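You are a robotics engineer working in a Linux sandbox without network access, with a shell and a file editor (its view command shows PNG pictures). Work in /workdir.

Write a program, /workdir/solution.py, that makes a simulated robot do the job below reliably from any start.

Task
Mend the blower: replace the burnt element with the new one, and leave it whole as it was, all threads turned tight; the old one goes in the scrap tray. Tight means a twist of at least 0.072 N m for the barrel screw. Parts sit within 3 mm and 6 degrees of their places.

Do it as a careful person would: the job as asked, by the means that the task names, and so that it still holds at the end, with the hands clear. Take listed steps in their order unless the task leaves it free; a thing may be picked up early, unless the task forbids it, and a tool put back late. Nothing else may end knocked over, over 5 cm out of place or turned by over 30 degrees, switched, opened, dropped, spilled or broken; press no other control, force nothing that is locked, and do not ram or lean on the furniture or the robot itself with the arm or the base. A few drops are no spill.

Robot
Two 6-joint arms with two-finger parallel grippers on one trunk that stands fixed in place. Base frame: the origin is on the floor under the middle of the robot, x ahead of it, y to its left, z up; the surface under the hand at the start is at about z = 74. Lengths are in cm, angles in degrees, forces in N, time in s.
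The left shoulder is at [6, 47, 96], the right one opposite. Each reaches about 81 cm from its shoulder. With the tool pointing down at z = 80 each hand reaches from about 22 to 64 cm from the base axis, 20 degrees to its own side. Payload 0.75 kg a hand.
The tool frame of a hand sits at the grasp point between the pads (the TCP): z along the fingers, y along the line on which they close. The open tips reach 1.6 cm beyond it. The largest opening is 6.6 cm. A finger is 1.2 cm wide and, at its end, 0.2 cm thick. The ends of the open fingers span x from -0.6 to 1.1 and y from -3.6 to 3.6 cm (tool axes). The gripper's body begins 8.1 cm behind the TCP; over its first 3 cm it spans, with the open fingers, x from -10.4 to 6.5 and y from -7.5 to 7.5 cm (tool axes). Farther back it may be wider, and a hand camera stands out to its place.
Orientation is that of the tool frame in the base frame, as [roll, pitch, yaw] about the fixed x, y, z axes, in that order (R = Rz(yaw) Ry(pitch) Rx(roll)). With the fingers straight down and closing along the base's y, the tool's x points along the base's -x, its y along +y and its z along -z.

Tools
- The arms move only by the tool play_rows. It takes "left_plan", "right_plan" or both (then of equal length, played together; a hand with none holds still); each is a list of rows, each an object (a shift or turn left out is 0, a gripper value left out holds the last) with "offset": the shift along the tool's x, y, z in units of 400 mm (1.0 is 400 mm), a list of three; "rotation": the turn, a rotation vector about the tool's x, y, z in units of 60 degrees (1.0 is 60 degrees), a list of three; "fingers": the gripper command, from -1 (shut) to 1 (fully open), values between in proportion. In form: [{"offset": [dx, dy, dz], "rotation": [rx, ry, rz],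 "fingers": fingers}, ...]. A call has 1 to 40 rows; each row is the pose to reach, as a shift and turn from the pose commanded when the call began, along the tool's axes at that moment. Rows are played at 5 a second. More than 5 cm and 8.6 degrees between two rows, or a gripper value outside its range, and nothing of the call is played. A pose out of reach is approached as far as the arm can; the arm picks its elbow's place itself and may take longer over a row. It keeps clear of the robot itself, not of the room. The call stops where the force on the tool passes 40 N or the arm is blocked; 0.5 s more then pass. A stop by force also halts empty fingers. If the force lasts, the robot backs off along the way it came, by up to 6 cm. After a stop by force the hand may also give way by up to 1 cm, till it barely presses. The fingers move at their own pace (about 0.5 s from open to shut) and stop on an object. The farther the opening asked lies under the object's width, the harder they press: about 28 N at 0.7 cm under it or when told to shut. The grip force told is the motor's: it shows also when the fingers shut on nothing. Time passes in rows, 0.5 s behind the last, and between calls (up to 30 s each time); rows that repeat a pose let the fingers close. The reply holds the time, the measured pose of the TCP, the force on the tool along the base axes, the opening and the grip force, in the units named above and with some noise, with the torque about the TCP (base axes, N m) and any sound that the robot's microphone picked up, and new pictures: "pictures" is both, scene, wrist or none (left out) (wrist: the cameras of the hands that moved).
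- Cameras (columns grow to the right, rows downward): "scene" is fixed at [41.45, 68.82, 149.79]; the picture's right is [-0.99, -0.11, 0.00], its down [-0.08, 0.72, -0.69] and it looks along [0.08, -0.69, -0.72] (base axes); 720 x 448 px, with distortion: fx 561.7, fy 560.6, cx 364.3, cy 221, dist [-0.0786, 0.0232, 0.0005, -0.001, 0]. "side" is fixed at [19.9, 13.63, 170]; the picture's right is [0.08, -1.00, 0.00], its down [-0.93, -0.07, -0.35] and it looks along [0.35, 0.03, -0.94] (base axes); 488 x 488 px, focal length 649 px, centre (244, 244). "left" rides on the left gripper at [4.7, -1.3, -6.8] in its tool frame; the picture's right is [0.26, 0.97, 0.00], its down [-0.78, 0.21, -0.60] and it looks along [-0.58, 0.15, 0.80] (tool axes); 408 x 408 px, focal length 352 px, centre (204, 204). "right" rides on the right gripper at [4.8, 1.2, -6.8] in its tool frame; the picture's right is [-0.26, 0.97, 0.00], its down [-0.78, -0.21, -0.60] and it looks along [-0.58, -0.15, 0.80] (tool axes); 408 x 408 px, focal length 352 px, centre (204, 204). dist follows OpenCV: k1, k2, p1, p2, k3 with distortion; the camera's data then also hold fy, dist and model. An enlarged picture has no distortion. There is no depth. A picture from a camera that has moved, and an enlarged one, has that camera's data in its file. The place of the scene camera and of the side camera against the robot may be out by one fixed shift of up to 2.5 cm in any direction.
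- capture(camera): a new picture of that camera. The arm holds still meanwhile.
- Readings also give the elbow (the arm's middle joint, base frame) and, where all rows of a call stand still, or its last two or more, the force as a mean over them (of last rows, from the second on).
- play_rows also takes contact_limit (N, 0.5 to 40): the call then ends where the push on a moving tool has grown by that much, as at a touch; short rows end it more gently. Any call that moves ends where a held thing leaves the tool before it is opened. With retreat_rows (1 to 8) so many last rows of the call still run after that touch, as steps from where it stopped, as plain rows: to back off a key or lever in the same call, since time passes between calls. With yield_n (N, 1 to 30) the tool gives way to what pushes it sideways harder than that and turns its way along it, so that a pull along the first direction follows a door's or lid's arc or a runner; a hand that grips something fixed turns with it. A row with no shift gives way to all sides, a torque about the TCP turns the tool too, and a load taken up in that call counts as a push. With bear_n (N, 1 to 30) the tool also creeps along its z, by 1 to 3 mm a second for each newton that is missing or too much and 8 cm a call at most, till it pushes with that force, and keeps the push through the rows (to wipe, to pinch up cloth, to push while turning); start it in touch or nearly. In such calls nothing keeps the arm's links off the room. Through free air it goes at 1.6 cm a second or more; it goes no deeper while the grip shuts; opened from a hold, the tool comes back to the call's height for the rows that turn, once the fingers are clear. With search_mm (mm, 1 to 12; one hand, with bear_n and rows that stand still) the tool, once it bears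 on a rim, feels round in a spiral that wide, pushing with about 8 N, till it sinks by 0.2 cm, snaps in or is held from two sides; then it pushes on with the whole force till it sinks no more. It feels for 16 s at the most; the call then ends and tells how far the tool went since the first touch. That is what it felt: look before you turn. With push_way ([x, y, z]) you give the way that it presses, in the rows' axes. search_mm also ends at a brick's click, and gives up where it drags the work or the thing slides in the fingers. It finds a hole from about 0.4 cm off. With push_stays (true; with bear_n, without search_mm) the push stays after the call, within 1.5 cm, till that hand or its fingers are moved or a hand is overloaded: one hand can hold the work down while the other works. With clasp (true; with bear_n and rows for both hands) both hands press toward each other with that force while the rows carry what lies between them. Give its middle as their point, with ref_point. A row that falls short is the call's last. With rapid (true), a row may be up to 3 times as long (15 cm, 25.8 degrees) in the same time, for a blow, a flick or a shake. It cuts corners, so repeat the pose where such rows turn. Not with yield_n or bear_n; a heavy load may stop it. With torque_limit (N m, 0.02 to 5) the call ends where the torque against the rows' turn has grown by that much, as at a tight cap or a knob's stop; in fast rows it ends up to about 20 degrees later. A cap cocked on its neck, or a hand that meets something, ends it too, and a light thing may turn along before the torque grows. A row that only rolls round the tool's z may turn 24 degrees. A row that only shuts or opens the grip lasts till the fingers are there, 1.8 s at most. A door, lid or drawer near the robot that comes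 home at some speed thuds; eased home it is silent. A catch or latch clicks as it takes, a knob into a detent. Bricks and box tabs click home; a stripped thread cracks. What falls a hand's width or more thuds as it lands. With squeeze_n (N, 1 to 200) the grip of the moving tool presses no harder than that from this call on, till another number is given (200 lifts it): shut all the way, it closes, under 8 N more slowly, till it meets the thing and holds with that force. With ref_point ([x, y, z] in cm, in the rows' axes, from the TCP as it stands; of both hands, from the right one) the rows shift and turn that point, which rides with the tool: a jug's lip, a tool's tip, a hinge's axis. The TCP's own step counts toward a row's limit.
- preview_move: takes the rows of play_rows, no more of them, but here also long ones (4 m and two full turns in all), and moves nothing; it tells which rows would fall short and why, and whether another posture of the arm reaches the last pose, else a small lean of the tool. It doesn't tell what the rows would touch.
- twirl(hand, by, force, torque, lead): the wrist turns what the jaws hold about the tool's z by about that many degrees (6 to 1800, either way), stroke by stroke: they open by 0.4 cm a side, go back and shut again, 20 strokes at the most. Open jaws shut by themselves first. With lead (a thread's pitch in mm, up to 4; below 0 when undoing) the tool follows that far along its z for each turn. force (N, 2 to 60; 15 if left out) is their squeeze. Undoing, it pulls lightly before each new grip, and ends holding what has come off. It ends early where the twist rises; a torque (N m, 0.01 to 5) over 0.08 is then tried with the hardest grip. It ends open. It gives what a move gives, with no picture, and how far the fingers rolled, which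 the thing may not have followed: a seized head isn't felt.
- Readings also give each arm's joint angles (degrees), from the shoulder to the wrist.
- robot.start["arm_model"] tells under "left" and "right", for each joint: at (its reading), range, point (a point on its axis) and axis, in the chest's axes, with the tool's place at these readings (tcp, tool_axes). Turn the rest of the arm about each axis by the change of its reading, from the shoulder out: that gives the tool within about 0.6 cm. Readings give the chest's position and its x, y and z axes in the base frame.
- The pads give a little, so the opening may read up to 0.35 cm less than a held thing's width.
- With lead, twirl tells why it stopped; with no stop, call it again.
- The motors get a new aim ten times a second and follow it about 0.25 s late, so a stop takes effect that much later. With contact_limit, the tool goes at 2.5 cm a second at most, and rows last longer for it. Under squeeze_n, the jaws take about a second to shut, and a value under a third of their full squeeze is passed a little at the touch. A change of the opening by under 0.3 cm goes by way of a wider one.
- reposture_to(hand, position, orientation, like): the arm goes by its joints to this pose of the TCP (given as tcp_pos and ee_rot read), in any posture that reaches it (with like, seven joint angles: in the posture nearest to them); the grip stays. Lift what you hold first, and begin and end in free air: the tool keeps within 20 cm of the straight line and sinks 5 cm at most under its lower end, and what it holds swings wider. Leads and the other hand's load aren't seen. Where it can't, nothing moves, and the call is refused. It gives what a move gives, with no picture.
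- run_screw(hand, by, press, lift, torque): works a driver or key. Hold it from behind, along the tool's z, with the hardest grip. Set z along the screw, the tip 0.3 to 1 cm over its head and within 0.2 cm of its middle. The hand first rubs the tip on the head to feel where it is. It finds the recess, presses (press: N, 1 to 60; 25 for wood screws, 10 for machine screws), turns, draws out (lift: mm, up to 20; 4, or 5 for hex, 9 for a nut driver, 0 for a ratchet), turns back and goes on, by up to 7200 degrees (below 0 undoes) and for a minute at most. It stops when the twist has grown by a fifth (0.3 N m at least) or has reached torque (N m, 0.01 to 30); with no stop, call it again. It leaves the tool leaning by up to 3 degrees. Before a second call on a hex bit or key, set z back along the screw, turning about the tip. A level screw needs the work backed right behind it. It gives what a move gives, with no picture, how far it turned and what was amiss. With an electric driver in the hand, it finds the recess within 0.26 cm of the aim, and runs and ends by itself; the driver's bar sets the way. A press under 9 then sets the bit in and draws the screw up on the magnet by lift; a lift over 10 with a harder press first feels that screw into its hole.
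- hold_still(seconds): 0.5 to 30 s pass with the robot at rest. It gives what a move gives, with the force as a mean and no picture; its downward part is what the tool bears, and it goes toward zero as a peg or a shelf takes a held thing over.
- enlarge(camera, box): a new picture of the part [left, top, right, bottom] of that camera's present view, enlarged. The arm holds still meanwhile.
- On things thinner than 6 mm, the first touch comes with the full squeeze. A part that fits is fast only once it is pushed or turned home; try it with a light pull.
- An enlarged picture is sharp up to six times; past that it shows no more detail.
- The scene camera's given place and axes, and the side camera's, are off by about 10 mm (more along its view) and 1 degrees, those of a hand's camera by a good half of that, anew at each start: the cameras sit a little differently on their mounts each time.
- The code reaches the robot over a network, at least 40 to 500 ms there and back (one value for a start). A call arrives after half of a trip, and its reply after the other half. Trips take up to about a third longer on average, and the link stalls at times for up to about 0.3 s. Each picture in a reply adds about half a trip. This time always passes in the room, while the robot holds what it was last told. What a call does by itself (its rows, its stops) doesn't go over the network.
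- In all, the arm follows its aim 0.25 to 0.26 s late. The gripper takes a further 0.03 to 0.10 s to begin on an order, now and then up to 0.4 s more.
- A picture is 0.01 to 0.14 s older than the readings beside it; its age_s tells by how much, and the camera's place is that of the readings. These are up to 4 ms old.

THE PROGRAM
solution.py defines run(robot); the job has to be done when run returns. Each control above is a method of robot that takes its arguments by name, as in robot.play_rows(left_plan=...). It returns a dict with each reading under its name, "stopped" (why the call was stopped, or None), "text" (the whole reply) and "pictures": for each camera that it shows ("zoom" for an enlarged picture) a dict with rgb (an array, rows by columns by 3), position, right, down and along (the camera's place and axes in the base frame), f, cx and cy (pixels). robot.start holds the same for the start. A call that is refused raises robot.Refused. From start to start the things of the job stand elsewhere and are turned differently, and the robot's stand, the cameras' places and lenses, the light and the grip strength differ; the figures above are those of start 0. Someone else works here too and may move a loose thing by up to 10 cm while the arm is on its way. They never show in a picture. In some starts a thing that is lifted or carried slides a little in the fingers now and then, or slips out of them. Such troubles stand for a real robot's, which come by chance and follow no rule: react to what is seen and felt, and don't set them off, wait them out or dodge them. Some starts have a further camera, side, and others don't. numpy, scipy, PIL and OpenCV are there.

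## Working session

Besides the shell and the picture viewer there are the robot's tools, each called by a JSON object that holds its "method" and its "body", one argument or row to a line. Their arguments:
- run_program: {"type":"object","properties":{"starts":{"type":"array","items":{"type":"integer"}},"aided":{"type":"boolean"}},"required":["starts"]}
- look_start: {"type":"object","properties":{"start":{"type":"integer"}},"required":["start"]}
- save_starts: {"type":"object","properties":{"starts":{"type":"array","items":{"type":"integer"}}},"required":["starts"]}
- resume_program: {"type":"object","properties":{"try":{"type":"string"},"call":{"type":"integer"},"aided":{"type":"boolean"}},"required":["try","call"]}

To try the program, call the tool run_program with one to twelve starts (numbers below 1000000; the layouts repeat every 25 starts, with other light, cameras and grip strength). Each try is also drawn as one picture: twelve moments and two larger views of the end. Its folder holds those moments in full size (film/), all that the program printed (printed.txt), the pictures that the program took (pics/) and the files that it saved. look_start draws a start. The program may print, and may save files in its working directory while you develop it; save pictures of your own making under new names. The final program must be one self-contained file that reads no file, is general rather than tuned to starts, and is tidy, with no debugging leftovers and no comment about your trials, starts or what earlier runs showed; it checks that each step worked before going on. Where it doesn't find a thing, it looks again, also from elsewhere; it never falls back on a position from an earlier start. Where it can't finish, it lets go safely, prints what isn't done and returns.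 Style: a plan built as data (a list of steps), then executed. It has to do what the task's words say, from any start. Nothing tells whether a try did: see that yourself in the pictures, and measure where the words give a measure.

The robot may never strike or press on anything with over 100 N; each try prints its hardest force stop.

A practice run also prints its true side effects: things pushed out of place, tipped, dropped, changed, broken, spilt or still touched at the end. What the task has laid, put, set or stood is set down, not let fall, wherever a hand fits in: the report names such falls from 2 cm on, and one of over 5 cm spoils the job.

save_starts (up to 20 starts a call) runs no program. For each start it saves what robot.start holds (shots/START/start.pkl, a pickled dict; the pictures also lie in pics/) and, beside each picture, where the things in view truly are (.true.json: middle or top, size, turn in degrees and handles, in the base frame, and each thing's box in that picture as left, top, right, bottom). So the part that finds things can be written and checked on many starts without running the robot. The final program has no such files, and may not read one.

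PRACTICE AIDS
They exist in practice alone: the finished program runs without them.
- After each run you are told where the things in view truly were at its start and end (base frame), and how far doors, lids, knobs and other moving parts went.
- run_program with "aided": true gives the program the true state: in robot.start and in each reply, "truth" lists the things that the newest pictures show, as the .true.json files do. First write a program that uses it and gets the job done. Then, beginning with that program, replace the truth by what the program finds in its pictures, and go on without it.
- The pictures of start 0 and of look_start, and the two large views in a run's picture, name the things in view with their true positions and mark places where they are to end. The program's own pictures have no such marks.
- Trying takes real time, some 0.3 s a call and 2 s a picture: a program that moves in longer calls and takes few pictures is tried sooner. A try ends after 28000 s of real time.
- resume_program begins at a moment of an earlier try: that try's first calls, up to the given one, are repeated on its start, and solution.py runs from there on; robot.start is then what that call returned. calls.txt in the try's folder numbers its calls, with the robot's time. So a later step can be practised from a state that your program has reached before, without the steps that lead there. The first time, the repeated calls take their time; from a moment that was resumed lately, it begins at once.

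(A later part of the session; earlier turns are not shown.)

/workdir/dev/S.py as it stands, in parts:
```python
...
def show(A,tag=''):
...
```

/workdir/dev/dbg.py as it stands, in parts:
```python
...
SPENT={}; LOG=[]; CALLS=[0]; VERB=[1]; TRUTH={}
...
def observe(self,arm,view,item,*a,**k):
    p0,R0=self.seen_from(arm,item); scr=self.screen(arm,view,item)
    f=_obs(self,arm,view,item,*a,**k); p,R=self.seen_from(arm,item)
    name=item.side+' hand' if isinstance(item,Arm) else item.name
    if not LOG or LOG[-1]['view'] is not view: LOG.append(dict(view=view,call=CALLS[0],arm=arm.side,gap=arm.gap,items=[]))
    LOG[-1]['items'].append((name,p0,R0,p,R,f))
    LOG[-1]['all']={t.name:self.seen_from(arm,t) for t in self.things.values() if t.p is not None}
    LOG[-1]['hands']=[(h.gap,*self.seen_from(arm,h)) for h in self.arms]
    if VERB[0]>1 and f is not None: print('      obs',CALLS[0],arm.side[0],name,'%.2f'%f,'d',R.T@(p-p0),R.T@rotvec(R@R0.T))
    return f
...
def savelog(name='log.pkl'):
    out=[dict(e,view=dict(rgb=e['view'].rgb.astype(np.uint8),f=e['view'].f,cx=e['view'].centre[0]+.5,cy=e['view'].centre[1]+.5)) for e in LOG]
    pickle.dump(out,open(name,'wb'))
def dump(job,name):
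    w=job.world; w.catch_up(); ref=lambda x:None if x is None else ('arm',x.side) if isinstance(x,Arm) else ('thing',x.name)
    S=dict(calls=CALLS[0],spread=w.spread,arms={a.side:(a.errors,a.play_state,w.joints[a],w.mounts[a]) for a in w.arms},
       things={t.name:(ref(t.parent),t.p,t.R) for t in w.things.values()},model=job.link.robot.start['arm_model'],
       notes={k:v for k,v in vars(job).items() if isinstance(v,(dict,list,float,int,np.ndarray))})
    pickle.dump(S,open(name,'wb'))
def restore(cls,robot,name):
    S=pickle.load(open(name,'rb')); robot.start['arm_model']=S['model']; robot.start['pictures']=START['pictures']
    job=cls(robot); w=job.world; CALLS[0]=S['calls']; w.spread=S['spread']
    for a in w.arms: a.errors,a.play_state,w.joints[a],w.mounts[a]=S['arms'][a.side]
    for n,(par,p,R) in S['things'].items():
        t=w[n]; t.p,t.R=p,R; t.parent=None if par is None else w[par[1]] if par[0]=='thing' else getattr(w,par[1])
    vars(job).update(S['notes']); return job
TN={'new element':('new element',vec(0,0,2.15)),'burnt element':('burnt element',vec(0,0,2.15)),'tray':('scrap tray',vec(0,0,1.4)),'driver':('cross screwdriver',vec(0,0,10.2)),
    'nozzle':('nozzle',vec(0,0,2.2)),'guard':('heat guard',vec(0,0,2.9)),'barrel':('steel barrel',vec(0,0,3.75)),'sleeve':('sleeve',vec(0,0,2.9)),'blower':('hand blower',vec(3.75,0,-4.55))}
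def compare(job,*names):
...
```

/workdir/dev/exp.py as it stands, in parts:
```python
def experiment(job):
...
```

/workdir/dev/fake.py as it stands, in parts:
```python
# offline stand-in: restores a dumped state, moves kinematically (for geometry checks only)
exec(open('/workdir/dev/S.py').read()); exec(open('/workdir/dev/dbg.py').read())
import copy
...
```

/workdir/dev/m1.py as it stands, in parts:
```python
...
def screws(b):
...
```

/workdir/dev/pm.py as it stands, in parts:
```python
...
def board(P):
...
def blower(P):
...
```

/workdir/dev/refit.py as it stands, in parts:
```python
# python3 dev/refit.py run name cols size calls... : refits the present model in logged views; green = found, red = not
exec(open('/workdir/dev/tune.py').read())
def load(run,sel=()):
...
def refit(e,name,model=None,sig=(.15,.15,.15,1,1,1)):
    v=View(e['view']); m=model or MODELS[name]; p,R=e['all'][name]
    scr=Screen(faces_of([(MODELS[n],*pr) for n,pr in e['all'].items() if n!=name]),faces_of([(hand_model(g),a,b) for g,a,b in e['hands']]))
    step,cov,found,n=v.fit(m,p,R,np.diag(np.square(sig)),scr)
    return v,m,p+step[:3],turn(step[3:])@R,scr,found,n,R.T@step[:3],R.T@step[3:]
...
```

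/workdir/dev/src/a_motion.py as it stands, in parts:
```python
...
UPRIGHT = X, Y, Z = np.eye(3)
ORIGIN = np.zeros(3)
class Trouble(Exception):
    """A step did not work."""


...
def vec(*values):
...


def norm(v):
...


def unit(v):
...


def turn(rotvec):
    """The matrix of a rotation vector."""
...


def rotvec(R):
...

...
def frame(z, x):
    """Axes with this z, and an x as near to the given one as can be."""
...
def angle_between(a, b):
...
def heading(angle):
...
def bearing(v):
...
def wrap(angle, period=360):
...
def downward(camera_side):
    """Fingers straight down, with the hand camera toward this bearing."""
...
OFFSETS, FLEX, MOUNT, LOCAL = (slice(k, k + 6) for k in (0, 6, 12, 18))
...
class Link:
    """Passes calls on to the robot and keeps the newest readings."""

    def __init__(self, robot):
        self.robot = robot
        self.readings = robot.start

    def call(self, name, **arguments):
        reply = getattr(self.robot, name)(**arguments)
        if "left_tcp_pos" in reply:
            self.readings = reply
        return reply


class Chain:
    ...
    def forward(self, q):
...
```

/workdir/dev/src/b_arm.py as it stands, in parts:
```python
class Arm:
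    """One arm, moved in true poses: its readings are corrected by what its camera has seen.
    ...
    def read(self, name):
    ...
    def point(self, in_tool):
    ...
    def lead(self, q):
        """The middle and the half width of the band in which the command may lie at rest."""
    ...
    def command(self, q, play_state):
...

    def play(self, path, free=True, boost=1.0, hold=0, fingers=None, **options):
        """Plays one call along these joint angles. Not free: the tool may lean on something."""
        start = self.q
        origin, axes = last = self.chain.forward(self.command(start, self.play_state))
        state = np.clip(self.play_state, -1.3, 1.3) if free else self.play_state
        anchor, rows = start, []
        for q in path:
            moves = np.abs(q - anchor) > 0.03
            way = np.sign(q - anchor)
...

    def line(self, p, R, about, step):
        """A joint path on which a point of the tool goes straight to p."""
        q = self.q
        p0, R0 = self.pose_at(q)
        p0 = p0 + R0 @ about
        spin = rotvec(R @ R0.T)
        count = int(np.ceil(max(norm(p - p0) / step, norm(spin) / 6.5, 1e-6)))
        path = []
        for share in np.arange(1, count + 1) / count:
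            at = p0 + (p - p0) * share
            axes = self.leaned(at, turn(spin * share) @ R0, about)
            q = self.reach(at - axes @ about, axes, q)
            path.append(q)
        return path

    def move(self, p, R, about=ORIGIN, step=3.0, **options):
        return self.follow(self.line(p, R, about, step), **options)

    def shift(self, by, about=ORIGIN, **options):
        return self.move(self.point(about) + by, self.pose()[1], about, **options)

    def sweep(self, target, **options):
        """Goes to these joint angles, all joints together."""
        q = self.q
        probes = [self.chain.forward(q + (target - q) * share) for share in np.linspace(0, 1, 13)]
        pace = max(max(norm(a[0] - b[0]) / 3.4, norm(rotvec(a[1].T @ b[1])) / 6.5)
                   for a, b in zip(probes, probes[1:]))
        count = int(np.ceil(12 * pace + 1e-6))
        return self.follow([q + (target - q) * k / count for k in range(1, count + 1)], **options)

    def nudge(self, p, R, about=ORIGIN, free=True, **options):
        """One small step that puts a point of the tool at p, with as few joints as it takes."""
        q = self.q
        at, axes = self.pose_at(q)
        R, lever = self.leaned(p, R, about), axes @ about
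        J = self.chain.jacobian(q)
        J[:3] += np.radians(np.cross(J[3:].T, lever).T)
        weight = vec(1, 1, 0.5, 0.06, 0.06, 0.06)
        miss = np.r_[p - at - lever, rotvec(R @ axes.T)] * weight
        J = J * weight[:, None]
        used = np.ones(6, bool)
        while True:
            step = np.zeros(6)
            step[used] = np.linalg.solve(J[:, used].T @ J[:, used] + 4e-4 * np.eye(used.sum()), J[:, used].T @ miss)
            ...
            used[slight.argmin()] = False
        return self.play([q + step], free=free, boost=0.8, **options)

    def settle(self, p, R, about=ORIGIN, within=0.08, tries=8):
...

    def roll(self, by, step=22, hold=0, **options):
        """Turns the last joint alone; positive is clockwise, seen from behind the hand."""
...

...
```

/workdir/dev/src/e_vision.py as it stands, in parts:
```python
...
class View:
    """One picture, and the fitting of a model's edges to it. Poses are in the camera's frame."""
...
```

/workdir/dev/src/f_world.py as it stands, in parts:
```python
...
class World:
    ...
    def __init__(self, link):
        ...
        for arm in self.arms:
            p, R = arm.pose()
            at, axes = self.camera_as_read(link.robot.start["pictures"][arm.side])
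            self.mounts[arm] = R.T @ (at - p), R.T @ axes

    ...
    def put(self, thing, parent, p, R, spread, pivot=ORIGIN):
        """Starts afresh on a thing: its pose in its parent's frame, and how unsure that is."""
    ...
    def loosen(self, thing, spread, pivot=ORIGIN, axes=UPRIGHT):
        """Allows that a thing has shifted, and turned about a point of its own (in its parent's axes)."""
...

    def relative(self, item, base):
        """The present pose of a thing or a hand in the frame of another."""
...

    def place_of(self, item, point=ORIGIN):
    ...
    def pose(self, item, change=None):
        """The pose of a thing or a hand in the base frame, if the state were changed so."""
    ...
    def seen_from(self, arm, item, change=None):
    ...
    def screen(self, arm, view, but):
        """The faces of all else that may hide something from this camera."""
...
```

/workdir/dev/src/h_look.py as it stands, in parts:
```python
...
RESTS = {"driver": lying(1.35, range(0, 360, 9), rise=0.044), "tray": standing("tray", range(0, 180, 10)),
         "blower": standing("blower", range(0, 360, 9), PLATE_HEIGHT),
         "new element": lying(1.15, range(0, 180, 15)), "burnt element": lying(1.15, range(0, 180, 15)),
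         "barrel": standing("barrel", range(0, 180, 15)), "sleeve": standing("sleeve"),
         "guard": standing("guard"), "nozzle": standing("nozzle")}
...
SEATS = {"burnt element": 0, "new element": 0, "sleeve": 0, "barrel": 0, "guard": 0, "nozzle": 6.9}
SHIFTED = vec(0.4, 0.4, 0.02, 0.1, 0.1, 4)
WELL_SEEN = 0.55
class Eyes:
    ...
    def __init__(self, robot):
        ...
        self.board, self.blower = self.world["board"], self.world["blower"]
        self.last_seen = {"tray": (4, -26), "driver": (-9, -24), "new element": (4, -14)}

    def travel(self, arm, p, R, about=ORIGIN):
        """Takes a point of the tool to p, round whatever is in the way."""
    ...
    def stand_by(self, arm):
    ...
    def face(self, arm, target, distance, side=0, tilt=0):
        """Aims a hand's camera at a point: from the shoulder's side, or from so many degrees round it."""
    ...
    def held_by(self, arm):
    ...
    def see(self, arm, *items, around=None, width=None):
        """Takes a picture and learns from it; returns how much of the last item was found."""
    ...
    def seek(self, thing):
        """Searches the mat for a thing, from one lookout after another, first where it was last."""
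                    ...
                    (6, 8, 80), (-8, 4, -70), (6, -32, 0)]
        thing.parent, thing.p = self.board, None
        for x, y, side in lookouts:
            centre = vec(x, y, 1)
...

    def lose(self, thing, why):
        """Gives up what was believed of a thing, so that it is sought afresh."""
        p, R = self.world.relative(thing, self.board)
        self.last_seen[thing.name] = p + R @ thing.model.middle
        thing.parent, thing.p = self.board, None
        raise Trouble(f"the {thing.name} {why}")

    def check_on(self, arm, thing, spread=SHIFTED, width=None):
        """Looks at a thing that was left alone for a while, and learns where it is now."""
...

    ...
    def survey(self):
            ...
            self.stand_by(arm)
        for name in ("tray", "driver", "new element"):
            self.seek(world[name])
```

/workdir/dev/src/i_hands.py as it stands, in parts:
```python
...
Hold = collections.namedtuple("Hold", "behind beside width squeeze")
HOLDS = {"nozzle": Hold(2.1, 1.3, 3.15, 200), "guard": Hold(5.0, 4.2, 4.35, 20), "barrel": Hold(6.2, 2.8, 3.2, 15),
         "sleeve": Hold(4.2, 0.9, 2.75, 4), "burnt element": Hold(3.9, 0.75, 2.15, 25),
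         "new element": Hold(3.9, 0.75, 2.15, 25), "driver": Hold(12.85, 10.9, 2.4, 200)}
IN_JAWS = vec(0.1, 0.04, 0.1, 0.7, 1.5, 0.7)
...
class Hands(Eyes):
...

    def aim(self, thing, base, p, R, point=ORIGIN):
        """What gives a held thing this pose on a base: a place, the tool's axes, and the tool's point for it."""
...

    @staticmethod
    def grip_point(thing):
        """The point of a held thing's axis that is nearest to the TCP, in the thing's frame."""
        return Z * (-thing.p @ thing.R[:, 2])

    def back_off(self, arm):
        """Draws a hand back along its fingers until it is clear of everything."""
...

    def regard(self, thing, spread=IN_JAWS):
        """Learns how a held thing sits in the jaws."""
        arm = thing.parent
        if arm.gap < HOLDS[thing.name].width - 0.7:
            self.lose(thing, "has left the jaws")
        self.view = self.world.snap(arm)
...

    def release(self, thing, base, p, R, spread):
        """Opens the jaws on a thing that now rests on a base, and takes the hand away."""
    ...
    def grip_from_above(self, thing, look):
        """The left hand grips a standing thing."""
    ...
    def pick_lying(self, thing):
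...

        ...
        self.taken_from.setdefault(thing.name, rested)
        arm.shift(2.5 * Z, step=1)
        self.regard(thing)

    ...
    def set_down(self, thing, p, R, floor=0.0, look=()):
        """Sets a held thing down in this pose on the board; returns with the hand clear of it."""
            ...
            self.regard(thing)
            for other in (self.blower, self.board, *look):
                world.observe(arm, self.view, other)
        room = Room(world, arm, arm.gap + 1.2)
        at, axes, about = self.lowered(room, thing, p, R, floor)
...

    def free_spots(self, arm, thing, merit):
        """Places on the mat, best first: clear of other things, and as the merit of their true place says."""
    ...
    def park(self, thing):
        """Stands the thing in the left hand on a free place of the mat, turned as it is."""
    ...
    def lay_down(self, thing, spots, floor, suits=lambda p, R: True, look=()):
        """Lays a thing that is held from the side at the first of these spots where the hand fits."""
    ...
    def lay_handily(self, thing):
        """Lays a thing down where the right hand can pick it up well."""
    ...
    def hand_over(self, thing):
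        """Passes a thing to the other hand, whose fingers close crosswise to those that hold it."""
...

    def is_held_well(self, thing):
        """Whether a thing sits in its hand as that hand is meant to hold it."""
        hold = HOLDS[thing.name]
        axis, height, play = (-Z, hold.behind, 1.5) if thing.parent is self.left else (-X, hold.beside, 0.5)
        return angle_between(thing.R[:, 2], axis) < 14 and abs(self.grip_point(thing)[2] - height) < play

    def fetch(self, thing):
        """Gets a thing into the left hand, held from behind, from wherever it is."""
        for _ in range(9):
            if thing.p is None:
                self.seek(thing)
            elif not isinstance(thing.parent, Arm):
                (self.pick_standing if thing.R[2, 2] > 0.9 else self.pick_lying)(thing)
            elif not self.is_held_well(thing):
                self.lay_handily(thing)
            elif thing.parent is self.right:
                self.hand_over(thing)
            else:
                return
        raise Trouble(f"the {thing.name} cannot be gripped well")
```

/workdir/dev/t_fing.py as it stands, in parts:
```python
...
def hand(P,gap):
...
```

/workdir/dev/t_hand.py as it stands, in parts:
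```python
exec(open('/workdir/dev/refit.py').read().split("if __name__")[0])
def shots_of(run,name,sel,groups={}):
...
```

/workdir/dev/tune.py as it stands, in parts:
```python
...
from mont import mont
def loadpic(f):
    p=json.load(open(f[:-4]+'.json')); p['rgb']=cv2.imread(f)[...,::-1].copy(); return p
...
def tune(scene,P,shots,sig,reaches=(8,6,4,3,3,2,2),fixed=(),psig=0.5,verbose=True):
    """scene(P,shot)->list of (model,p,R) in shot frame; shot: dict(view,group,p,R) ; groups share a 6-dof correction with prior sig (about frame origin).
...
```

```bash
cd /workdir; cp -r dev/src dev/src_bak1; python3 - <<'EOF'
import re
def sub(f,a,b,n=1):
    s=open(f).read(); assert s.count(a)>=1,(f,a); open(f,'w').write(s.replace(a,b) if n==0 else s.replace(a,b,n))
A='dev/src/a_motion.py'; B='dev/src/b_arm.py'; H='dev/src/h_look.py'; I='dev/src/i_hands.py'; F='dev/src/f_world.py'
sub(A,'''    """A step did not work."""
''','''    """A step did not work. It may name steps that have to be done before it is tried again."""

    def __init__(self, what, first=()):
        super().__init__(what)
        self.first = first
''')
sub(A,'''    """Passes calls on to the robot and keeps the newest readings."""

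    def __init__(self, robot):
        self.robot = robot
        self.readings = robot.start

    def call(self, name, **arguments):
        reply = getattr(self.robot, name)(**arguments)
        if "left_tcp_pos" in reply:
            self.readings = reply
        return reply
''','''    """Passes calls on to the robot, and keeps the newest readings and what was heard."""

    def __init__(self, robot):
        self.robot = robot
        self.readings = robot.start
        self.sounds = []

    def call(self, name, **arguments):
        try:
            reply = getattr(self.robot, name)(**arguments)
        except self.robot.Refused as refusal:
            raise Trouble(f"a call was refused: {refusal}") from refusal
        if "left_tcp_pos" in reply:
            self.readings = reply
        self.sounds += [line for line in reply["text"].splitlines() if line.startswith("heard")]
        return reply

    def heard(self, sound):
        return any(sound in line for line in self.sounds)
''')
s=open(B).read()
a=s.index('    def play(self, path'); b=s.index('    def line(self')
s=s[:a]+'''    def send(self, rows, **options):
        """Plays rows, and returns whether they ended on the torque; any other stop is a trouble."""
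        stop = self.link.call("play_rows", **{f"{self.side}_plan": rows}, **options)["stopped"]
        if stop:
            sag, band = self.lead(self.q)
            self.play_state = np.clip(-sag / band, -1.2, 1.2)
            if "torque grew" not in stop:
                raise Trouble(f"the {self.side} arm {stop}")
        return bool(stop)

    def play(self, path, free=True, boost=1.0):
        """Plays one call along these joint angles. Not free: the tool may lean on something."""
        start = self.q
        origin, axes = last = self.chain.forward(self.command(start, self.play_state))
        state = np.clip(self.play_state, -1.3, 1.3) if free else self.play_state
        anchor, rows = start, []
        for q in path:
            moves = np.abs(q - anchor) > 0.03
            way = np.sign(q - anchor)
            state = np.where(moves & (state * way < 1), state + boost * (way - state), state)
            anchor = np.where(moves, q, anchor)
            p, R = self.chain.forward(self.command(q, state))
            spin = rotvec(last[1].T @ R)
            parts = int(np.ceil(max(norm(p - last[0]) / 4.8, norm(spin) / 8.3, 1e-6)))
            for share in np.arange(1, parts + 1) / parts:
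                rows.append({"offset": (axes.T @ (last[0] + (p - last[0]) * share - origin) / 40).tolist(),
                             "rotation": (rotvec(axes.T @ last[1] @ turn(spin * share)) / 60).tolist()})
            last = p, R
        self.send(rows)
        end = self.q
        self.play_state = state + (path[-1] - end) / self.lead(end)[1]
        if free:
            driven = (np.abs(end - start) > 0.15) & (np.abs(state) > 0.5) | (np.ptp(path, axis=0) > 1)
            self.play_state = np.where(driven, 0.7 * np.sign(state) + 0.3 * self.play_state, self.play_state)
            self.play_state = np.clip(self.play_state, -1.5, 1.5)

    def follow(self, path):
        """Plays a path of any length."""
        for part in np.array_split(np.array(path), int(np.ceil(len(path) / 22))):
            self.play(list(part))

'''+s[b:]
s=s.replace('''    def move(self, p, R, about=ORIGIN, step=3.0, **options):
        return self.follow(self.line(p, R, about, step), **options)

    def shift(self, by, about=ORIGIN, **options):
        return self.move(self.point(about) + by, self.pose()[1], about, **options)

    def sweep(self, target, **options):''','''    def move(self, p, R, about=ORIGIN, step=3.0):
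        self.follow(self.line(p, R, about, step))

    def sweep(self, target):''')
s=s.replace('return self.follow([q + (target - q) * k / count for k in range(1, count + 1)], **options)','self.follow([q + (target - q) * k / count for k in range(1, count + 1)])')
s=s.replace('def nudge(self, p, R, about=ORIGIN, free=True, **options):','def nudge(self, p, R, about=ORIGIN, free=True):')
s=s.replace('''        return self.play([q + step], free=free, boost=0.8, **options)
''','''        self.play([q + step], free, boost=0.8)

    def push(self, by):
        """Sends the tool this much beyond where it is, whatever holds it; returns how far it went."""
        p, R = self.pose()
        self.nudge(p + by, R, free=False)
        return (self.pose()[0] - p) @ unit(by)
''')
a=s.index('    def roll(self')
s=s[:a]+'''    def roll(self, by, step=22, **options):
        """Turns the last joint alone; positive is clockwise, seen from behind the hand."""
        count = int(np.ceil(abs(by) / step + 1e-6))
        return self.send([{"rotation": [0, 0, by * k / count / 60]} for k in range(1, count + 1)], **options)

    def set_fingers(self, opening, rows=2, **options):
        self.send([{"fingers": 2 * min(opening / self.OPENING, 1) - 1}] * rows, **options)
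'''
open(B,'w').write(s)

sub(F,'''    def relative(self, item, base):''','''    def doubt_arms(self):
        """Allows that the hands are not quite where they were thought to be."""
        for slot in self.slots.values():
            local = np.arange(slot.start, slot.stop)[LOCAL]
            self.spread[local, local] += (3 * self.ARM_SPREAD[LOCAL]) ** 2

    def relative(self, item, base):''')

sub(H,'''        thing.parent, thing.p = self.board, None
        for x, y, side in lookouts:''','''        thing.parent = self.board
        for x, y, side in lookouts:''')
sub(H,'''self.last_seen = {"tray": (4, -26),''','''self.last_seen = {"blower": (0, 0), "tray": (4, -26),''')
sub(H,'''    def lose(self, thing, why):
        """Gives up what was believed of a thing, so that it is sought afresh."""
        p, R = self.world.relative(thing, self.board)
        self.last_seen[thing.name] = p + R @ thing.model.middle
        thing.parent, thing.p = self.board, None
        raise''','''    def forget(self, thing):
        """Gives up what was believed of a thing, so that it is sought afresh."""
        p, R = self.world.relative(thing, self.board)
        self.last_seen[thing.name] = p + R @ thing.model.middle
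        thing.parent, thing.p = self.board, None

    def lose(self, thing, why):
        self.forget(thing)
        raise''')
sub(H,'''    def check_on(self, arm''','''    def check_blower(self):
        """Looks at the blower from afar, and seeks it if it is not where it was."""
        self.stand_by(self.right)
        self.face(self.left, self.world.place_of(self.blower), 34, 0, 15)
        self.world.loosen(self.blower, SHIFTED)
        if self.see(self.left, self.board, self.blower) < WELL_SEEN:
            self.seek(self.blower)

    def check_on(self, arm''')
sub(H,'''        for name in ("tray", "driver", "new element"):
            self.seek(world[name])''','''        for name in ("tray", "driver", "new element"):
            if world[name].p is None:
                self.seek(world[name])''')

sub(I,'"nozzle": Hold(2.1, 1.3, 3.15, 200)','"nozzle": Hold(2.55, 1.3, 3.15, 200)')
sub(I,'''        arm.shift(2.5 * Z, step=1)
''','''        p, R = arm.pose()
        arm.move(p + 2.5 * Z, R, step=1)
''')
sub(I,'''        if arm.gap < HOLDS[thing.name].width - 0.7:
            self.lose''','''        if not self.is_gripped(thing):
            self.lose''')
sub(I,'''    def regard(self''','''    @staticmethod
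    def is_gripped(thing):
        return thing.parent.gap > HOLDS[thing.name].width - 0.7

    def regard(self''')
sub(I,'''            for other in (self.blower, self.board, *look):
                world.observe(arm, self.view, other)
''','''            for other in (self.blower, self.board):
                world.observe(arm, self.view, other)
            for other in look:
                world.loosen(other, SHIFTED, other.model.middle)
                if (world.observe(arm, self.view, other) or 0) < 0.4:
                    self.lose(other, "is not where it was")
''')
s=open(I).read(); a=s.index('    def is_held_well')
s=s[:a]+'''    def is_held_well(self, thing):
        """Whether a thing sits in its hand as that hand is meant to hold it."""
        hold, (x, _, _) = HOLDS[thing.name], thing.p
        if thing.parent is self.right:
            return angle_between(thing.R[:, 2], -X) < 14 and abs(self.grip_point(thing)[2] - hold.beside) < 0.5
        return (angle_between(thing.R[:, 2], -Z) < 9 and abs(self.grip_point(thing)[2] - hold.behind) < 1
                and (thing.name != "driver" or abs(x) < 0.45))

    def locate(self, thing):
        """Finds a thing that is lost. A part of the stack may have fallen onto its seat."""
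        if thing.name in SEATS:
            self.check_blower()
            self.world.put(thing, self.blower, SEATS[thing.name] * Z, UPRIGHT, (0.05, 0.05, 0.2, 1, 1, 3))
            if self.see(self.left, thing, around=self.world.place_of(thing, thing.model.middle), width=14) > 0.7:
                return
            thing.p = None
        self.seek(thing)

    def fetch(self, thing, arm):
        """Gets a thing from wherever it is: into the left hand from behind, or the right one from the side."""
        for _ in range(9):
            if thing.p is None:
                self.locate(thing)
            elif thing.parent is self.blower:
                self.pull_off(thing)
            elif thing.parent is self.board:
                (self.pick_standing if thing.R[2, 2] > 0.9 else self.pick_lying)(thing)
            elif self.is_held_well(thing):
                if thing.parent is arm:
                    return
                self.hand_over(thing)
            elif angle_between(thing.R[:, 2], -Z) > 45:
                self.lay_handily(thing)
            elif RESTS[thing.name][0][1][2, 2] > 0.9:
                self.park(thing)
            else:
                self.hand_over(thing)
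        raise Trouble(f"the {thing.name} cannot be gripped well")
'''
open(I,'w').write(s)
EOF
cat > dev/src/j_job.py <<'EOF'


# ---------------------------------------------------------------- the job

# For each part: the height of its foot where it meets what it goes onto, and whether it snaps in.
Fit = collections.namedtuple("Fit", "entry snaps")
FITS = {"new element": Fit(0.9, True), "sleeve": Fit(5.2, False), "barrel": Fit(6.8, False),
        "guard": Fit(4.8, False), "nozzle": Fit(7.5, True)}
NUDGED = vec(0.06, 0.06, 0.005, 0.02, 0.02, 0.6)
SEATED = vec(0.03, 0.03, 0.03, 0.3, 0.3, 0.7)
# The height of the bit in a tight screw, how far a screw rises until it is free, and one swing of the wrist.
BIT_HEIGHT, THREAD, STROKE = 0.68, 0.47, 270
TIGHT_TORQUE = 0.18
UNDO_SCREWS = [("undo", 0), ("undo", 1), ("put_back", "driver")]


class Job(Hands):
    """The steps of the repair. Each may be called again after it has failed."""

    def stack(self):
        return [self.world[name] for name in SEATS if self.world[name].parent is self.blower]

    def stack_height(self):
        return max([part.p[2] + part.model.top for part in self.stack()], default=0)

    def height_of(self, thing):
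        return self.world.relative(thing, self.blower)[0][2]

    def look_at_blower(self, thing=None, around=None, width=None):
        """The left camera learns where the blower is, and then this thing; returns how much of it was found."""
        self.world.loosen(self.blower, NUDGED)
        if self.see(self.left, self.blower, around=around, width=width) < 0.4:
            self.world.loosen(self.blower, 10 * NUDGED)
            self.world.observe(self.left, self.view, self.blower)
        for other in (self.board, *self.stack()[-1:]):
            if other is not thing:
                self.world.observe(self.left, self.view, other)
        return thing and self.world.observe(self.left, self.view, thing) or 0

    def gauge(self, thing, spread=IN_JAWS):
        """Learns how the held part stands to the blower; returns the height of its foot."""
        self.regard(thing, spread)
        self.look_at_blower(thing)
        return self.height_of(thing)

    def pull_off(self, thing):
        """Grips the outermost part and draws it straight up until it is free."""
        def look(_):
            if self.look_at_blower(thing) < WELL_SEEN:
                raise Trouble(f"the {thing.name} does not show on the blower")

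        arm, rested = self.left, (thing.p, thing.R)
        self.stand_by(self.right)
        self.grip_from_above(thing, look)
        p, R = arm.pose()
        for _ in range(5):
            if arm.pose()[0][2] < p[2] + 0.7:
                arm.push(0.5 * Z)
        if self.gauge(thing, IN_JAWS * (1, 1, 5, 1, 1, 1)) < SEATS[thing.name] + 0.4:
            self.release(thing, self.blower, *rested, SEATED)
            raise Trouble(f"the {thing.name} does not come off", UNDO_SCREWS if thing.name == "barrel" else ())
        arm.move(p + (self.stack_height() - SEATS[thing.name] + 2.2) * Z, R, step=0.9)
        self.regard(thing)

    def wrist_for(self, thing, p, R):
        """The angle of the last joint at which the held thing has this pose on the board."""
        at, axes, _ = self.aim(thing, self.board, p, R)
        return wrap(bearing(axes[:, 0]) - bearing(thing.parent.chain.shoulder - at))

    def either_way(self, thing, p, yaw):
        """Of two turns of the held thing, half a turn apart, the one that is easier for the wrist."""
        return min((turn(Z * yaw), turn(Z * (yaw + 180))), key=lambda R: abs(self.wrist_for(thing, p, R)))

    def take_off(self, name):
        """Takes a part off and stands it aside; the barrel on the bar, which leaves room for its screws."""
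        thing = self.world[name]
        if thing.p is None:
            self.locate(thing)
        if thing.parent is self.blower:
            self.pull_off(thing)
        if thing.parent is self.left and name == "barrel":
            self.set_down(thing, BAR_TOP, self.either_way(thing, BAR_TOP, 90), floor=BAR_TOP[2])
        elif thing.parent is self.left:
            self.park(thing)

    def scrap(self, name):
        thing, tray, world = self.world[name], self.world["tray"], self.world
        self.fetch(thing, self.right)
        if tray.p is None:
            self.seek(tray)
            self.stand_by(self.left)
        self.face(self.right, world.place_of(tray), 30)
        self.check_on(self.right, tray)
        self.lay_down(thing, [tray.p * (1, 1, 0)], TRAY_FLOOR, look=(tray,))
        self.face(self.right, world.place_of(tray), 22, 0, 15)
        self.see(self.right, tray)
        self.stand_by(self.right)

    def steer(self, thing, R, height, how, offset=ORIGIN, **options):
        """Brings the foot of the held part to this height over the plate."""
        how(self.left, *self.aim(thing, self.blower, offset + height * Z, R), **options)

    def start_on(self, thing, R):
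        """Gets the held part started on what it goes onto; where it catches, tries a little to the side."""
        entry, clear = FITS[thing.name].entry, self.stack_height()
        self.steer(thing, R, clear + 3, self.travel)
        for height in (clear + 1.5, entry + 0.4):
            self.gauge(thing)
            self.steer(thing, R, height, Arm.go, within=0.1, step=1.2)
        for offset in (ORIGIN, ORIGIN, *(0.09 * heading(angle) for angle in range(0, 360, 60))):
            self.steer(thing, R, entry + 0.3, Arm.settle, offset)
            self.gauge(thing, IN_JAWS / 2)
            self.steer(thing, R, entry + 0.3, Arm.settle, offset, within=0.04)
            self.steer(thing, R, entry, Arm.nudge, offset)
            self.steer(thing, R, entry - 0.5, Arm.nudge, offset, free=False)
            if self.gauge(thing, IN_JAWS * (1, 1, 3, 1, 1, 1)) < entry - 0.25:
                return
        raise Trouble(f"the {thing.name} does not go on")

    def is_fast(self):
        """Presses the held part harder until it snaps in; if it is silent, tries it with a light pull."""
        for _ in range(3):
            if not self.link.heard("snap"):
                self.left.push(-0.3 * Z)
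        return self.link.heard("snap") or self.left.push(0.1 * Z) + self.left.push(0.35 * Z) < 0.15

    def put_on(self, name):
        thing, seat = self.world[name], SEATS[name]
        self.fetch(thing, self.left)
        R = self.either_way(thing, ORIGIN, 0) if name in ("new element", "barrel") else UPRIGHT
        self.link.sounds.clear()
        self.start_on(thing, R)
        if self.height_of(thing) > seat + 1.5:
            self.steer(thing, R, seat + 1.2, Arm.move, step=0.7)
            self.gauge(thing)
            self.steer(thing, R, seat + 1.1, Arm.settle, within=0.05)
            self.steer(thing, R, seat + 0.5, Arm.nudge)
        for height in (seat, seat - 0.3):
            self.steer(thing, R, height, Arm.nudge, free=False)
        if not (self.is_fast() if FITS[name].snaps else self.gauge(thing, IN_JAWS * (1, 1, 3, 1, 1, 1)) < seat + 0.2):
            raise Trouble(f"the {name} does not go home")
        self.release(thing, self.blower, seat * Z, R, SEATED)
        if self.look_at_blower(thing) < WELL_SEEN:
            self.lose(thing, "does not show on its seat")

    def put_back(self, name):
        thing = self.world[name]
        self.fetch(thing, self.right)
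        p, R = self.taken_from[name]
        self.set_down(thing, p, R @ turn(-Z * bearing(-thing.R[2])) @ turn(Z * bearing(R[2])))
        self.stand_by(self.right)

    def steer_bit(self, screw, height, how, **options):
        """Brings the driver's tip to this height over the plate, in line with a screw."""
        place = self.world.place_of(self.blower, SCREW_HOLES[screw] + height * Z)
        how(self.left, place, frame(-Z, self.left.pose()[1][:, 0]), self.world["driver"].p, **options)

    def carry_bit(self, place):
        self.travel(self.left, place, downward(bearing(self.left.chain.shoulder - place)), self.world["driver"].p)

    def sight_tip(self):
        """Learns just where the driver's tip is, with the plain mat behind it."""
        driver, arm = self.world["driver"], self.left
        spot = self.free_spots(arm, driver, lambda place, free: min(free, 8) - 0.05 * norm(place - arm.chain.shoulder))[0]
        self.carry_bit(self.world.place_of(self.board, spot + 8 * Z))
        self.regard(driver, IN_JAWS * (1, 1, 1, 1, 1, 6))
        for play in (IN_JAWS / 2, 2 * IN_JAWS):
            self.world.loosen(driver, play, self.grip_point(driver))
            if self.see(arm, driver, around=self.world.place_of(driver), width=4.5) > 0.65:
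                return
        raise Trouble("the driver's tip does not show")

    def bring_bit(self, screw):
        """Takes the driver's tip to just over a screw."""
        driver = self.world["driver"]
        for _ in range(3):
            self.fetch(driver, self.left)
            self.sight_tip()
            if self.is_held_well(driver):
                break
        self.carry_bit(self.world.place_of(self.blower, SCREW_HOLES[screw] + 10 * Z))
        for height in (5, 2):
            self.look_at_blower()
            self.steer_bit(screw, height, Arm.go, step=2)

    def set_bit(self, screw, seat, press):
        """Presses the bit into a screw's head; where it slides off to one side, sets it anew."""
        driver = self.world["driver"]
        for attempt in range(3):
            if attempt:
                self.lift_bit(screw)
            self.steer_bit(screw, seat + 0.65, Arm.settle)
            self.world.loosen(driver, IN_JAWS / 8, self.grip_point(driver))
            if self.look_at_blower(driver, around=self.world.place_of(driver), width=7) < WELL_SEEN:
                raise Trouble("the driver's tip does not show over the screw")
            self.steer_bit(screw, seat + 0.6, Arm.settle, within=0.07)
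            self.steer_bit(screw, seat + 0.2, Arm.nudge)
            self.steer_bit(screw, seat - press, Arm.nudge, free=False)
            miss = self.world.relative(driver, self.blower)[0] - SCREW_HOLES[screw] - seat * Z
            if miss[2] < 0.2 or norm(miss[:2]) < 0.15:
                return

    def lift_bit(self, screw):
        arm, driver = self.left, self.world["driver"]
        height = self.height_of(driver)
        arm.nudge(arm.point(driver.p) + 0.8 * Z, arm.pose()[1], driver.p)
        if self.height_of(driver) < height + 0.55:
            self.steer_bit(screw, height + 0.8, Arm.nudge)

    def stroke(self, screw, way, seat, press, limit):
        """One swing of the wrist with the bit in a screw. Returns whether it met the torque, and the bit's height."""
        arm = self.left
        arm.roll(arm.q[5] - way * STROKE / 2)
        self.set_bit(screw, seat, press)
        resists = arm.roll(way * STROKE, torque_limit=limit)
        resists = resists and arm.roll(way * min(40, 170 - abs(arm.q[5])), 8, torque_limit=limit)
        height = self.height_of(self.world["driver"])
        self.lift_bit(screw)
        return resists, height

    def undo(self, screw):
        """Turns a screw back until it has risen by its thread and rises no more."""
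        self.bring_bit(screw)
        heights = [BIT_HEIGHT]
        for count in range(18):
            heights.append(self.stroke(screw, -1, min(heights[-2:]), 0.45 if count < 2 else 0.15, 0.35)[1])
            if count >= 9 and np.ptp(heights[-3:]) < 0.07 and min(heights[-3:]) > min(heights) + 0.7 * THREAD:
                return self.steer_bit(screw, 10, Arm.move)
        raise Trouble(f"screw {screw + 1} does not come free")

    def tighten(self, screw):
        """Turns a screw in until it has sunk by its thread and resists with the torque."""
        self.bring_bit(screw)
        heights = [BIT_HEIGHT + THREAD]
        for _ in range(18):
            resists, height = self.stroke(screw, 1, min(heights[-2:]), 0.4, TIGHT_TORQUE)
            heights.append(height)
            if resists and height < np.median(sorted(heights)[-3:]) - 0.6 * THREAD or resists and height < BIT_HEIGHT + 0.1:
                return self.steer_bit(screw, 10, Arm.move)
        raise Trouble(f"screw {screw + 1} does not get tight")

    def clear_hands(self):
        for arm in self.world.arms:
            self.back_off(arm)
            self.stand_by(arm)

    def recover(self):
        """After a setback: notes what has left the jaws, gets the hands clear and looks at the blower again."""
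        self.link.call("hold_still", seconds=1)
        for arm in self.world.arms:
            thing = self.held_by(arm)
            if thing is not None and not self.is_gripped(thing):
                self.forget(thing)
            if self.held_by(arm) is None:
                arm.set_fingers(arm.gap + 1.2)
            self.back_off(arm)
        self.world.doubt_arms()
        if self.blower.p is not None:
            self.check_blower()

    def put_away(self, side):
        """Sets down whatever a hand still holds."""
        thing = self.held_by(getattr(self, side))
        if thing is not None and thing.parent is self.left and angle_between(thing.R[:, 2], -Z) < 45:
            (self.park if RESTS[thing.name][0][1][2, 2] > 0.9 else self.hand_over)(thing)
        if thing is not None and isinstance(thing.parent, Arm):
            self.lay_handily(thing)

    def attempt(self, action, *arguments):
        """Does a step, and returns the trouble if there was one."""
        try:
            getattr(self, action)(*arguments)
        except Trouble as trouble:
            return trouble
        return None


PLAN = [
    ("survey",),
    ("take_off", "nozzle"),
    ("take_off", "guard"),
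    *UNDO_SCREWS,
    ("take_off", "barrel"),
    ("take_off", "sleeve"),
    ("scrap", "burnt element"),
    ("put_on", "new element"),
    ("put_on", "sleeve"),
    ("put_on", "barrel"),
    ("tighten", 0),
    ("tighten", 1),
    ("put_back", "driver"),
    ("put_on", "guard"),
    ("put_on", "nozzle"),
    ("clear_hands",),
]
RETREAT = [("put_away", "left"), ("put_away", "right"), ("clear_hands",)]
MOST_SETBACKS = 4


def describe(step):
    return " ".join(map(str, step)).replace("_", " ")


def execute(job, plan):
    """Works through a plan; a step that fails is tried again. Returns the steps that are not done."""
    steps, setbacks = collections.deque(plan), collections.Counter()
    while steps:
        step = steps[0]
        trouble = job.attempt(*step)
        if trouble is None:
            steps.popleft()
            continue
        print(f"Setback in '{describe(step)}': {trouble}")
        setbacks[step] += 1
        job.attempt("recover")
        if setbacks[step] > MOST_SETBACKS:
            break
        steps.extendleft(reversed(trouble.first))
    return steps


def run(robot):
    job = Job(robot)
    left_over = execute(job, PLAN)
    if left_over:
        for step in RETREAT:
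            execute(job, [step])
        print("Not done:", "; ".join(map(describe, left_over)))
    else:
        print("The blower is mended.")
EOF
python3 - <<'EOF'
f='/workdir/dev/src/j_job.py'; s=open(f).read()
s=s.replace("self.steer(thing, R, clear + 3, self.travel)","self.steer(thing, R, clear + 3, self.travel)")
open(f,'w').write(s)
f='/workdir/dev/dbg.py'; s=open(f).read()
s=s.replace('''    if not LOG or LOG[-1]['view'] is not view: LOG.append(dict(view=view,call=CALLS[0],arm=arm.side,gap=arm.gap,items=[]))''',
'''    if not getattr(view,'logged',0):
        view.logged=1; LOG.append(dict(view=dict(png=cv2.imencode('.png',view.rgb.astype(np.uint8))[1],f=view.f,cx=view.centre[0]+.5,cy=view.centre[1]+.5),call=CALLS[0],arm=arm.side,gap=arm.gap,items=[]))''')
s=s.replace('''    out=[dict(e,view=dict(rgb=e['view'].rgb.astype(np.uint8),f=e['view'].f,cx=e['view'].centre[0]+.5,cy=e['view'].centre[1]+.5)) for e in LOG]
    pickle.dump(out,open(name,'wb'))''','''    pickle.dump(LOG,open(name,'wb'))''')
s=s.replace("scr=self.screen(arm,view,item)\n","\n").replace("p0,R0=self.seen_from(arm,item); \n","p0,R0=self.seen_from(arm,item)\n")
s=s.replace("def dump(job,name):","def dump(job,name,**more):").replace("S=dict(calls=CALLS[0],","S=dict(more,time=job.link.readings['time'],tcp=job.link.readings['left_tcp_pos'],calls=CALLS[0],")
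s=s.replace("    vars(job).update(S['notes']); return job","    n=S['notes']; job.last_seen.update(n.pop('last_seen')); vars(job).update(n); return job")
s+='''
def _tr(name,part='centre'): return [t[part] for k,t in TRUTH.items() if name in k]
_stroke=Job.stroke
def stroke(self,screw,way,seat,press,limit):
    c=CALLS[0]; r=_stroke(self,screw,way,seat,press,limit)
    if VERB[0]: print('   stroke',CALLS[0],'n',CALLS[0]-c,screw,way,r[0],'h %.2f'%r[1],'tip',self.world['driver'].p,'M',MOM[0],[c[2] for c in _tr('barrel screw')])
    return r
Job.stroke=stroke
MOM=[0]
_lift=Job.lift_bit
def lift_bit(self,screw):
    MOM[0]=(self.left.read('moment')[2],round(self.left.q[5]),np.round(self.world.relative(self.world['driver'],self.blower)[0]-SCREW_HOLES[screw],2).tolist()); _lift(self,screw)
Job.lift_bit=lift_bit
_set=Job.set_bit
def set_bit(self,screw,seat,press):
    _set(self,screw,seat,press)
    if VERB[0]: print('   set',self.world.relative(self.world['driver'],self.blower)[0]-SCREW_HOLES[screw]-seat*Z,end='')
Job.set_bit=set_bit
_gauge=Job.gauge
def gauge(self,thing,*a):
    h=_gauge(self,thing,*a); p,R=self.world.relative(thing,self.blower)
    if VERB[0]: print('   gauge',CALLS[0],thing.name,p,rotvec(R),'fit',' '.join('%s%.0f'%(i[0][:3],100*i[5]) for i in LOG[-1]['items'] if i[5] is not None),'F',self.left.read('wrist_force'))
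    return h
Job.gauge=gauge
def traced(cls,name):
    f=getattr(cls,name)
    def g(self,*a,**k):
        if VERB[0]: print('  >',CALLS[0],name,*[x.name for x in a if isinstance(x,Thing)],flush=True)
        return f(self,*a,**k)
    setattr(cls,name,g)
for _n in 'seek locate pick_lying pick_standing lay_handily hand_over park pull_off sight_tip check_blower is_fast'.split(): traced(Job,_n)
'''
open(f,'w').write(s)
for f in ('/workdir/dev/show.py','/workdir/dev/refit.py'):
    s=open(f).read(); s=s.replace("View(e['view'])","View(unpack(e['view']))"); open(f,'w').write(s)
f='/workdir/dev/tune.py'; s=open(f).read()
s=s.replace("def loadpic(f):","def unpack(v): return v if 'rgb' in v else dict(v,rgb=cv2.imdecode(v['png'],cv2.IMREAD_COLOR))\ndef loadpic(f):"); open(f,'w').write(s)
EOF
cat > dev/drive.py <<'EOF'
CFG=json.load(open('/workdir/dev/cfg.json'))
globals().update(CFG.get('set',{}))
class Done(Exception): pass
_attempt=Job.attempt; NEXT=[0]; T0=time.time()
def attempt(self,action,*args):
    step=(action,*args); k=NEXT[0]; own=k<len(PLAN) and PLAN[k]==step
    if own and k>=CFG.get('end',99): raise Done
    print('STEP',k if own else '-',action,*args,'call',CALLS[0],'t',self.link.readings['time'],'real',round(time.time()-T0),flush=True)
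    r=_attempt(self,action,*args)
    if r is None and own: NEXT[0]+=1
    dump(self,'c%d.pkl'%CALLS[0],step=NEXT[0],trouble=r is not None)
    open('states.txt','a').write('%s %s c%d.pkl\n'%(self.link.readings['time'],','.join(map(str,self.link.readings['left_tcp_pos'])),CALLS[0]))
    if r is not None:
        import traceback; print('   at',' > '.join('%s:%d'%(f.name,f.lineno) for f in traceback.extract_tb(r.__traceback__)[1:] if f.name!='g'),'call',CALLS[0])
    elif TRUTH and args and args[0] in TN: compare(self,'blower',args[0])
    if r is not None and CFG.get('halt'): print('TROUBLE',r); raise Done
    return r
Job.attempt=attempt
_run=run
def run(robot):
    VERB[0]=CFG.get('verb',1); print('wall',time.strftime('%H:%M:%S')); job=None
    try:
        if robot.start['time']==0: return _run(robot)
        if 'state' in CFG: name=glob.glob('/workdir/runs/'+CFG['state'])[0]
        else:
            key='%s %s '%(robot.start['time'],','.join(map(str,robot.start['left_tcp_pos'])))
            name=[os.path.dirname(f)+'/'+l.split()[2] for f in sorted(glob.glob('/workdir/runs/*/states.txt')) for l in open(f) if l.startswith(key)][-1]
        S=pickle.load(open(name,'rb')); job=restore(Job,robot,name); NEXT[0]=CFG.get('step',S.get('step')); print('resumed',name)
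        if CFG.get('exp'):
            exec(open('/workdir/dev/'+CFG['exp']).read(),globals()); return experiment(job)
        if S.get('trouble'): job.attempt('recover')
        print('LEFT',list(execute(job,PLAN[NEXT[0]:])))
    except Done: pass
    finally:
        savelog(); print('END call',CALLS[0],'real',round(time.time()-T0),'wall',time.strftime('%H:%M:%S'),'cpu',round(time.process_time()),{k:np.round(v).tolist() for k,v in SPENT.items()})
EOF
echo '{"verb":1,"end":3}' > dev/cfg.json
python3 -c "
exec(open('/workdir/dev/S.py').read()); exec(open('/workdir/dev/dbg.py').read()); exec(open('/workdir/dev/drive.py').read()); print('ok')"; grep -n "shift(\|hold=\|fingers=" dev/src/*.py; python3 -m pyflakes --version
```

```text
ok
python3.13: No module named pyflakes
```

```bash
cd /workdir; sed -i 's/if name in ("new element", "barrel") else UPRIGHT/if name == "new element" else UPRIGHT/' dev/src/j_job.py
```

```text
(no output)
```

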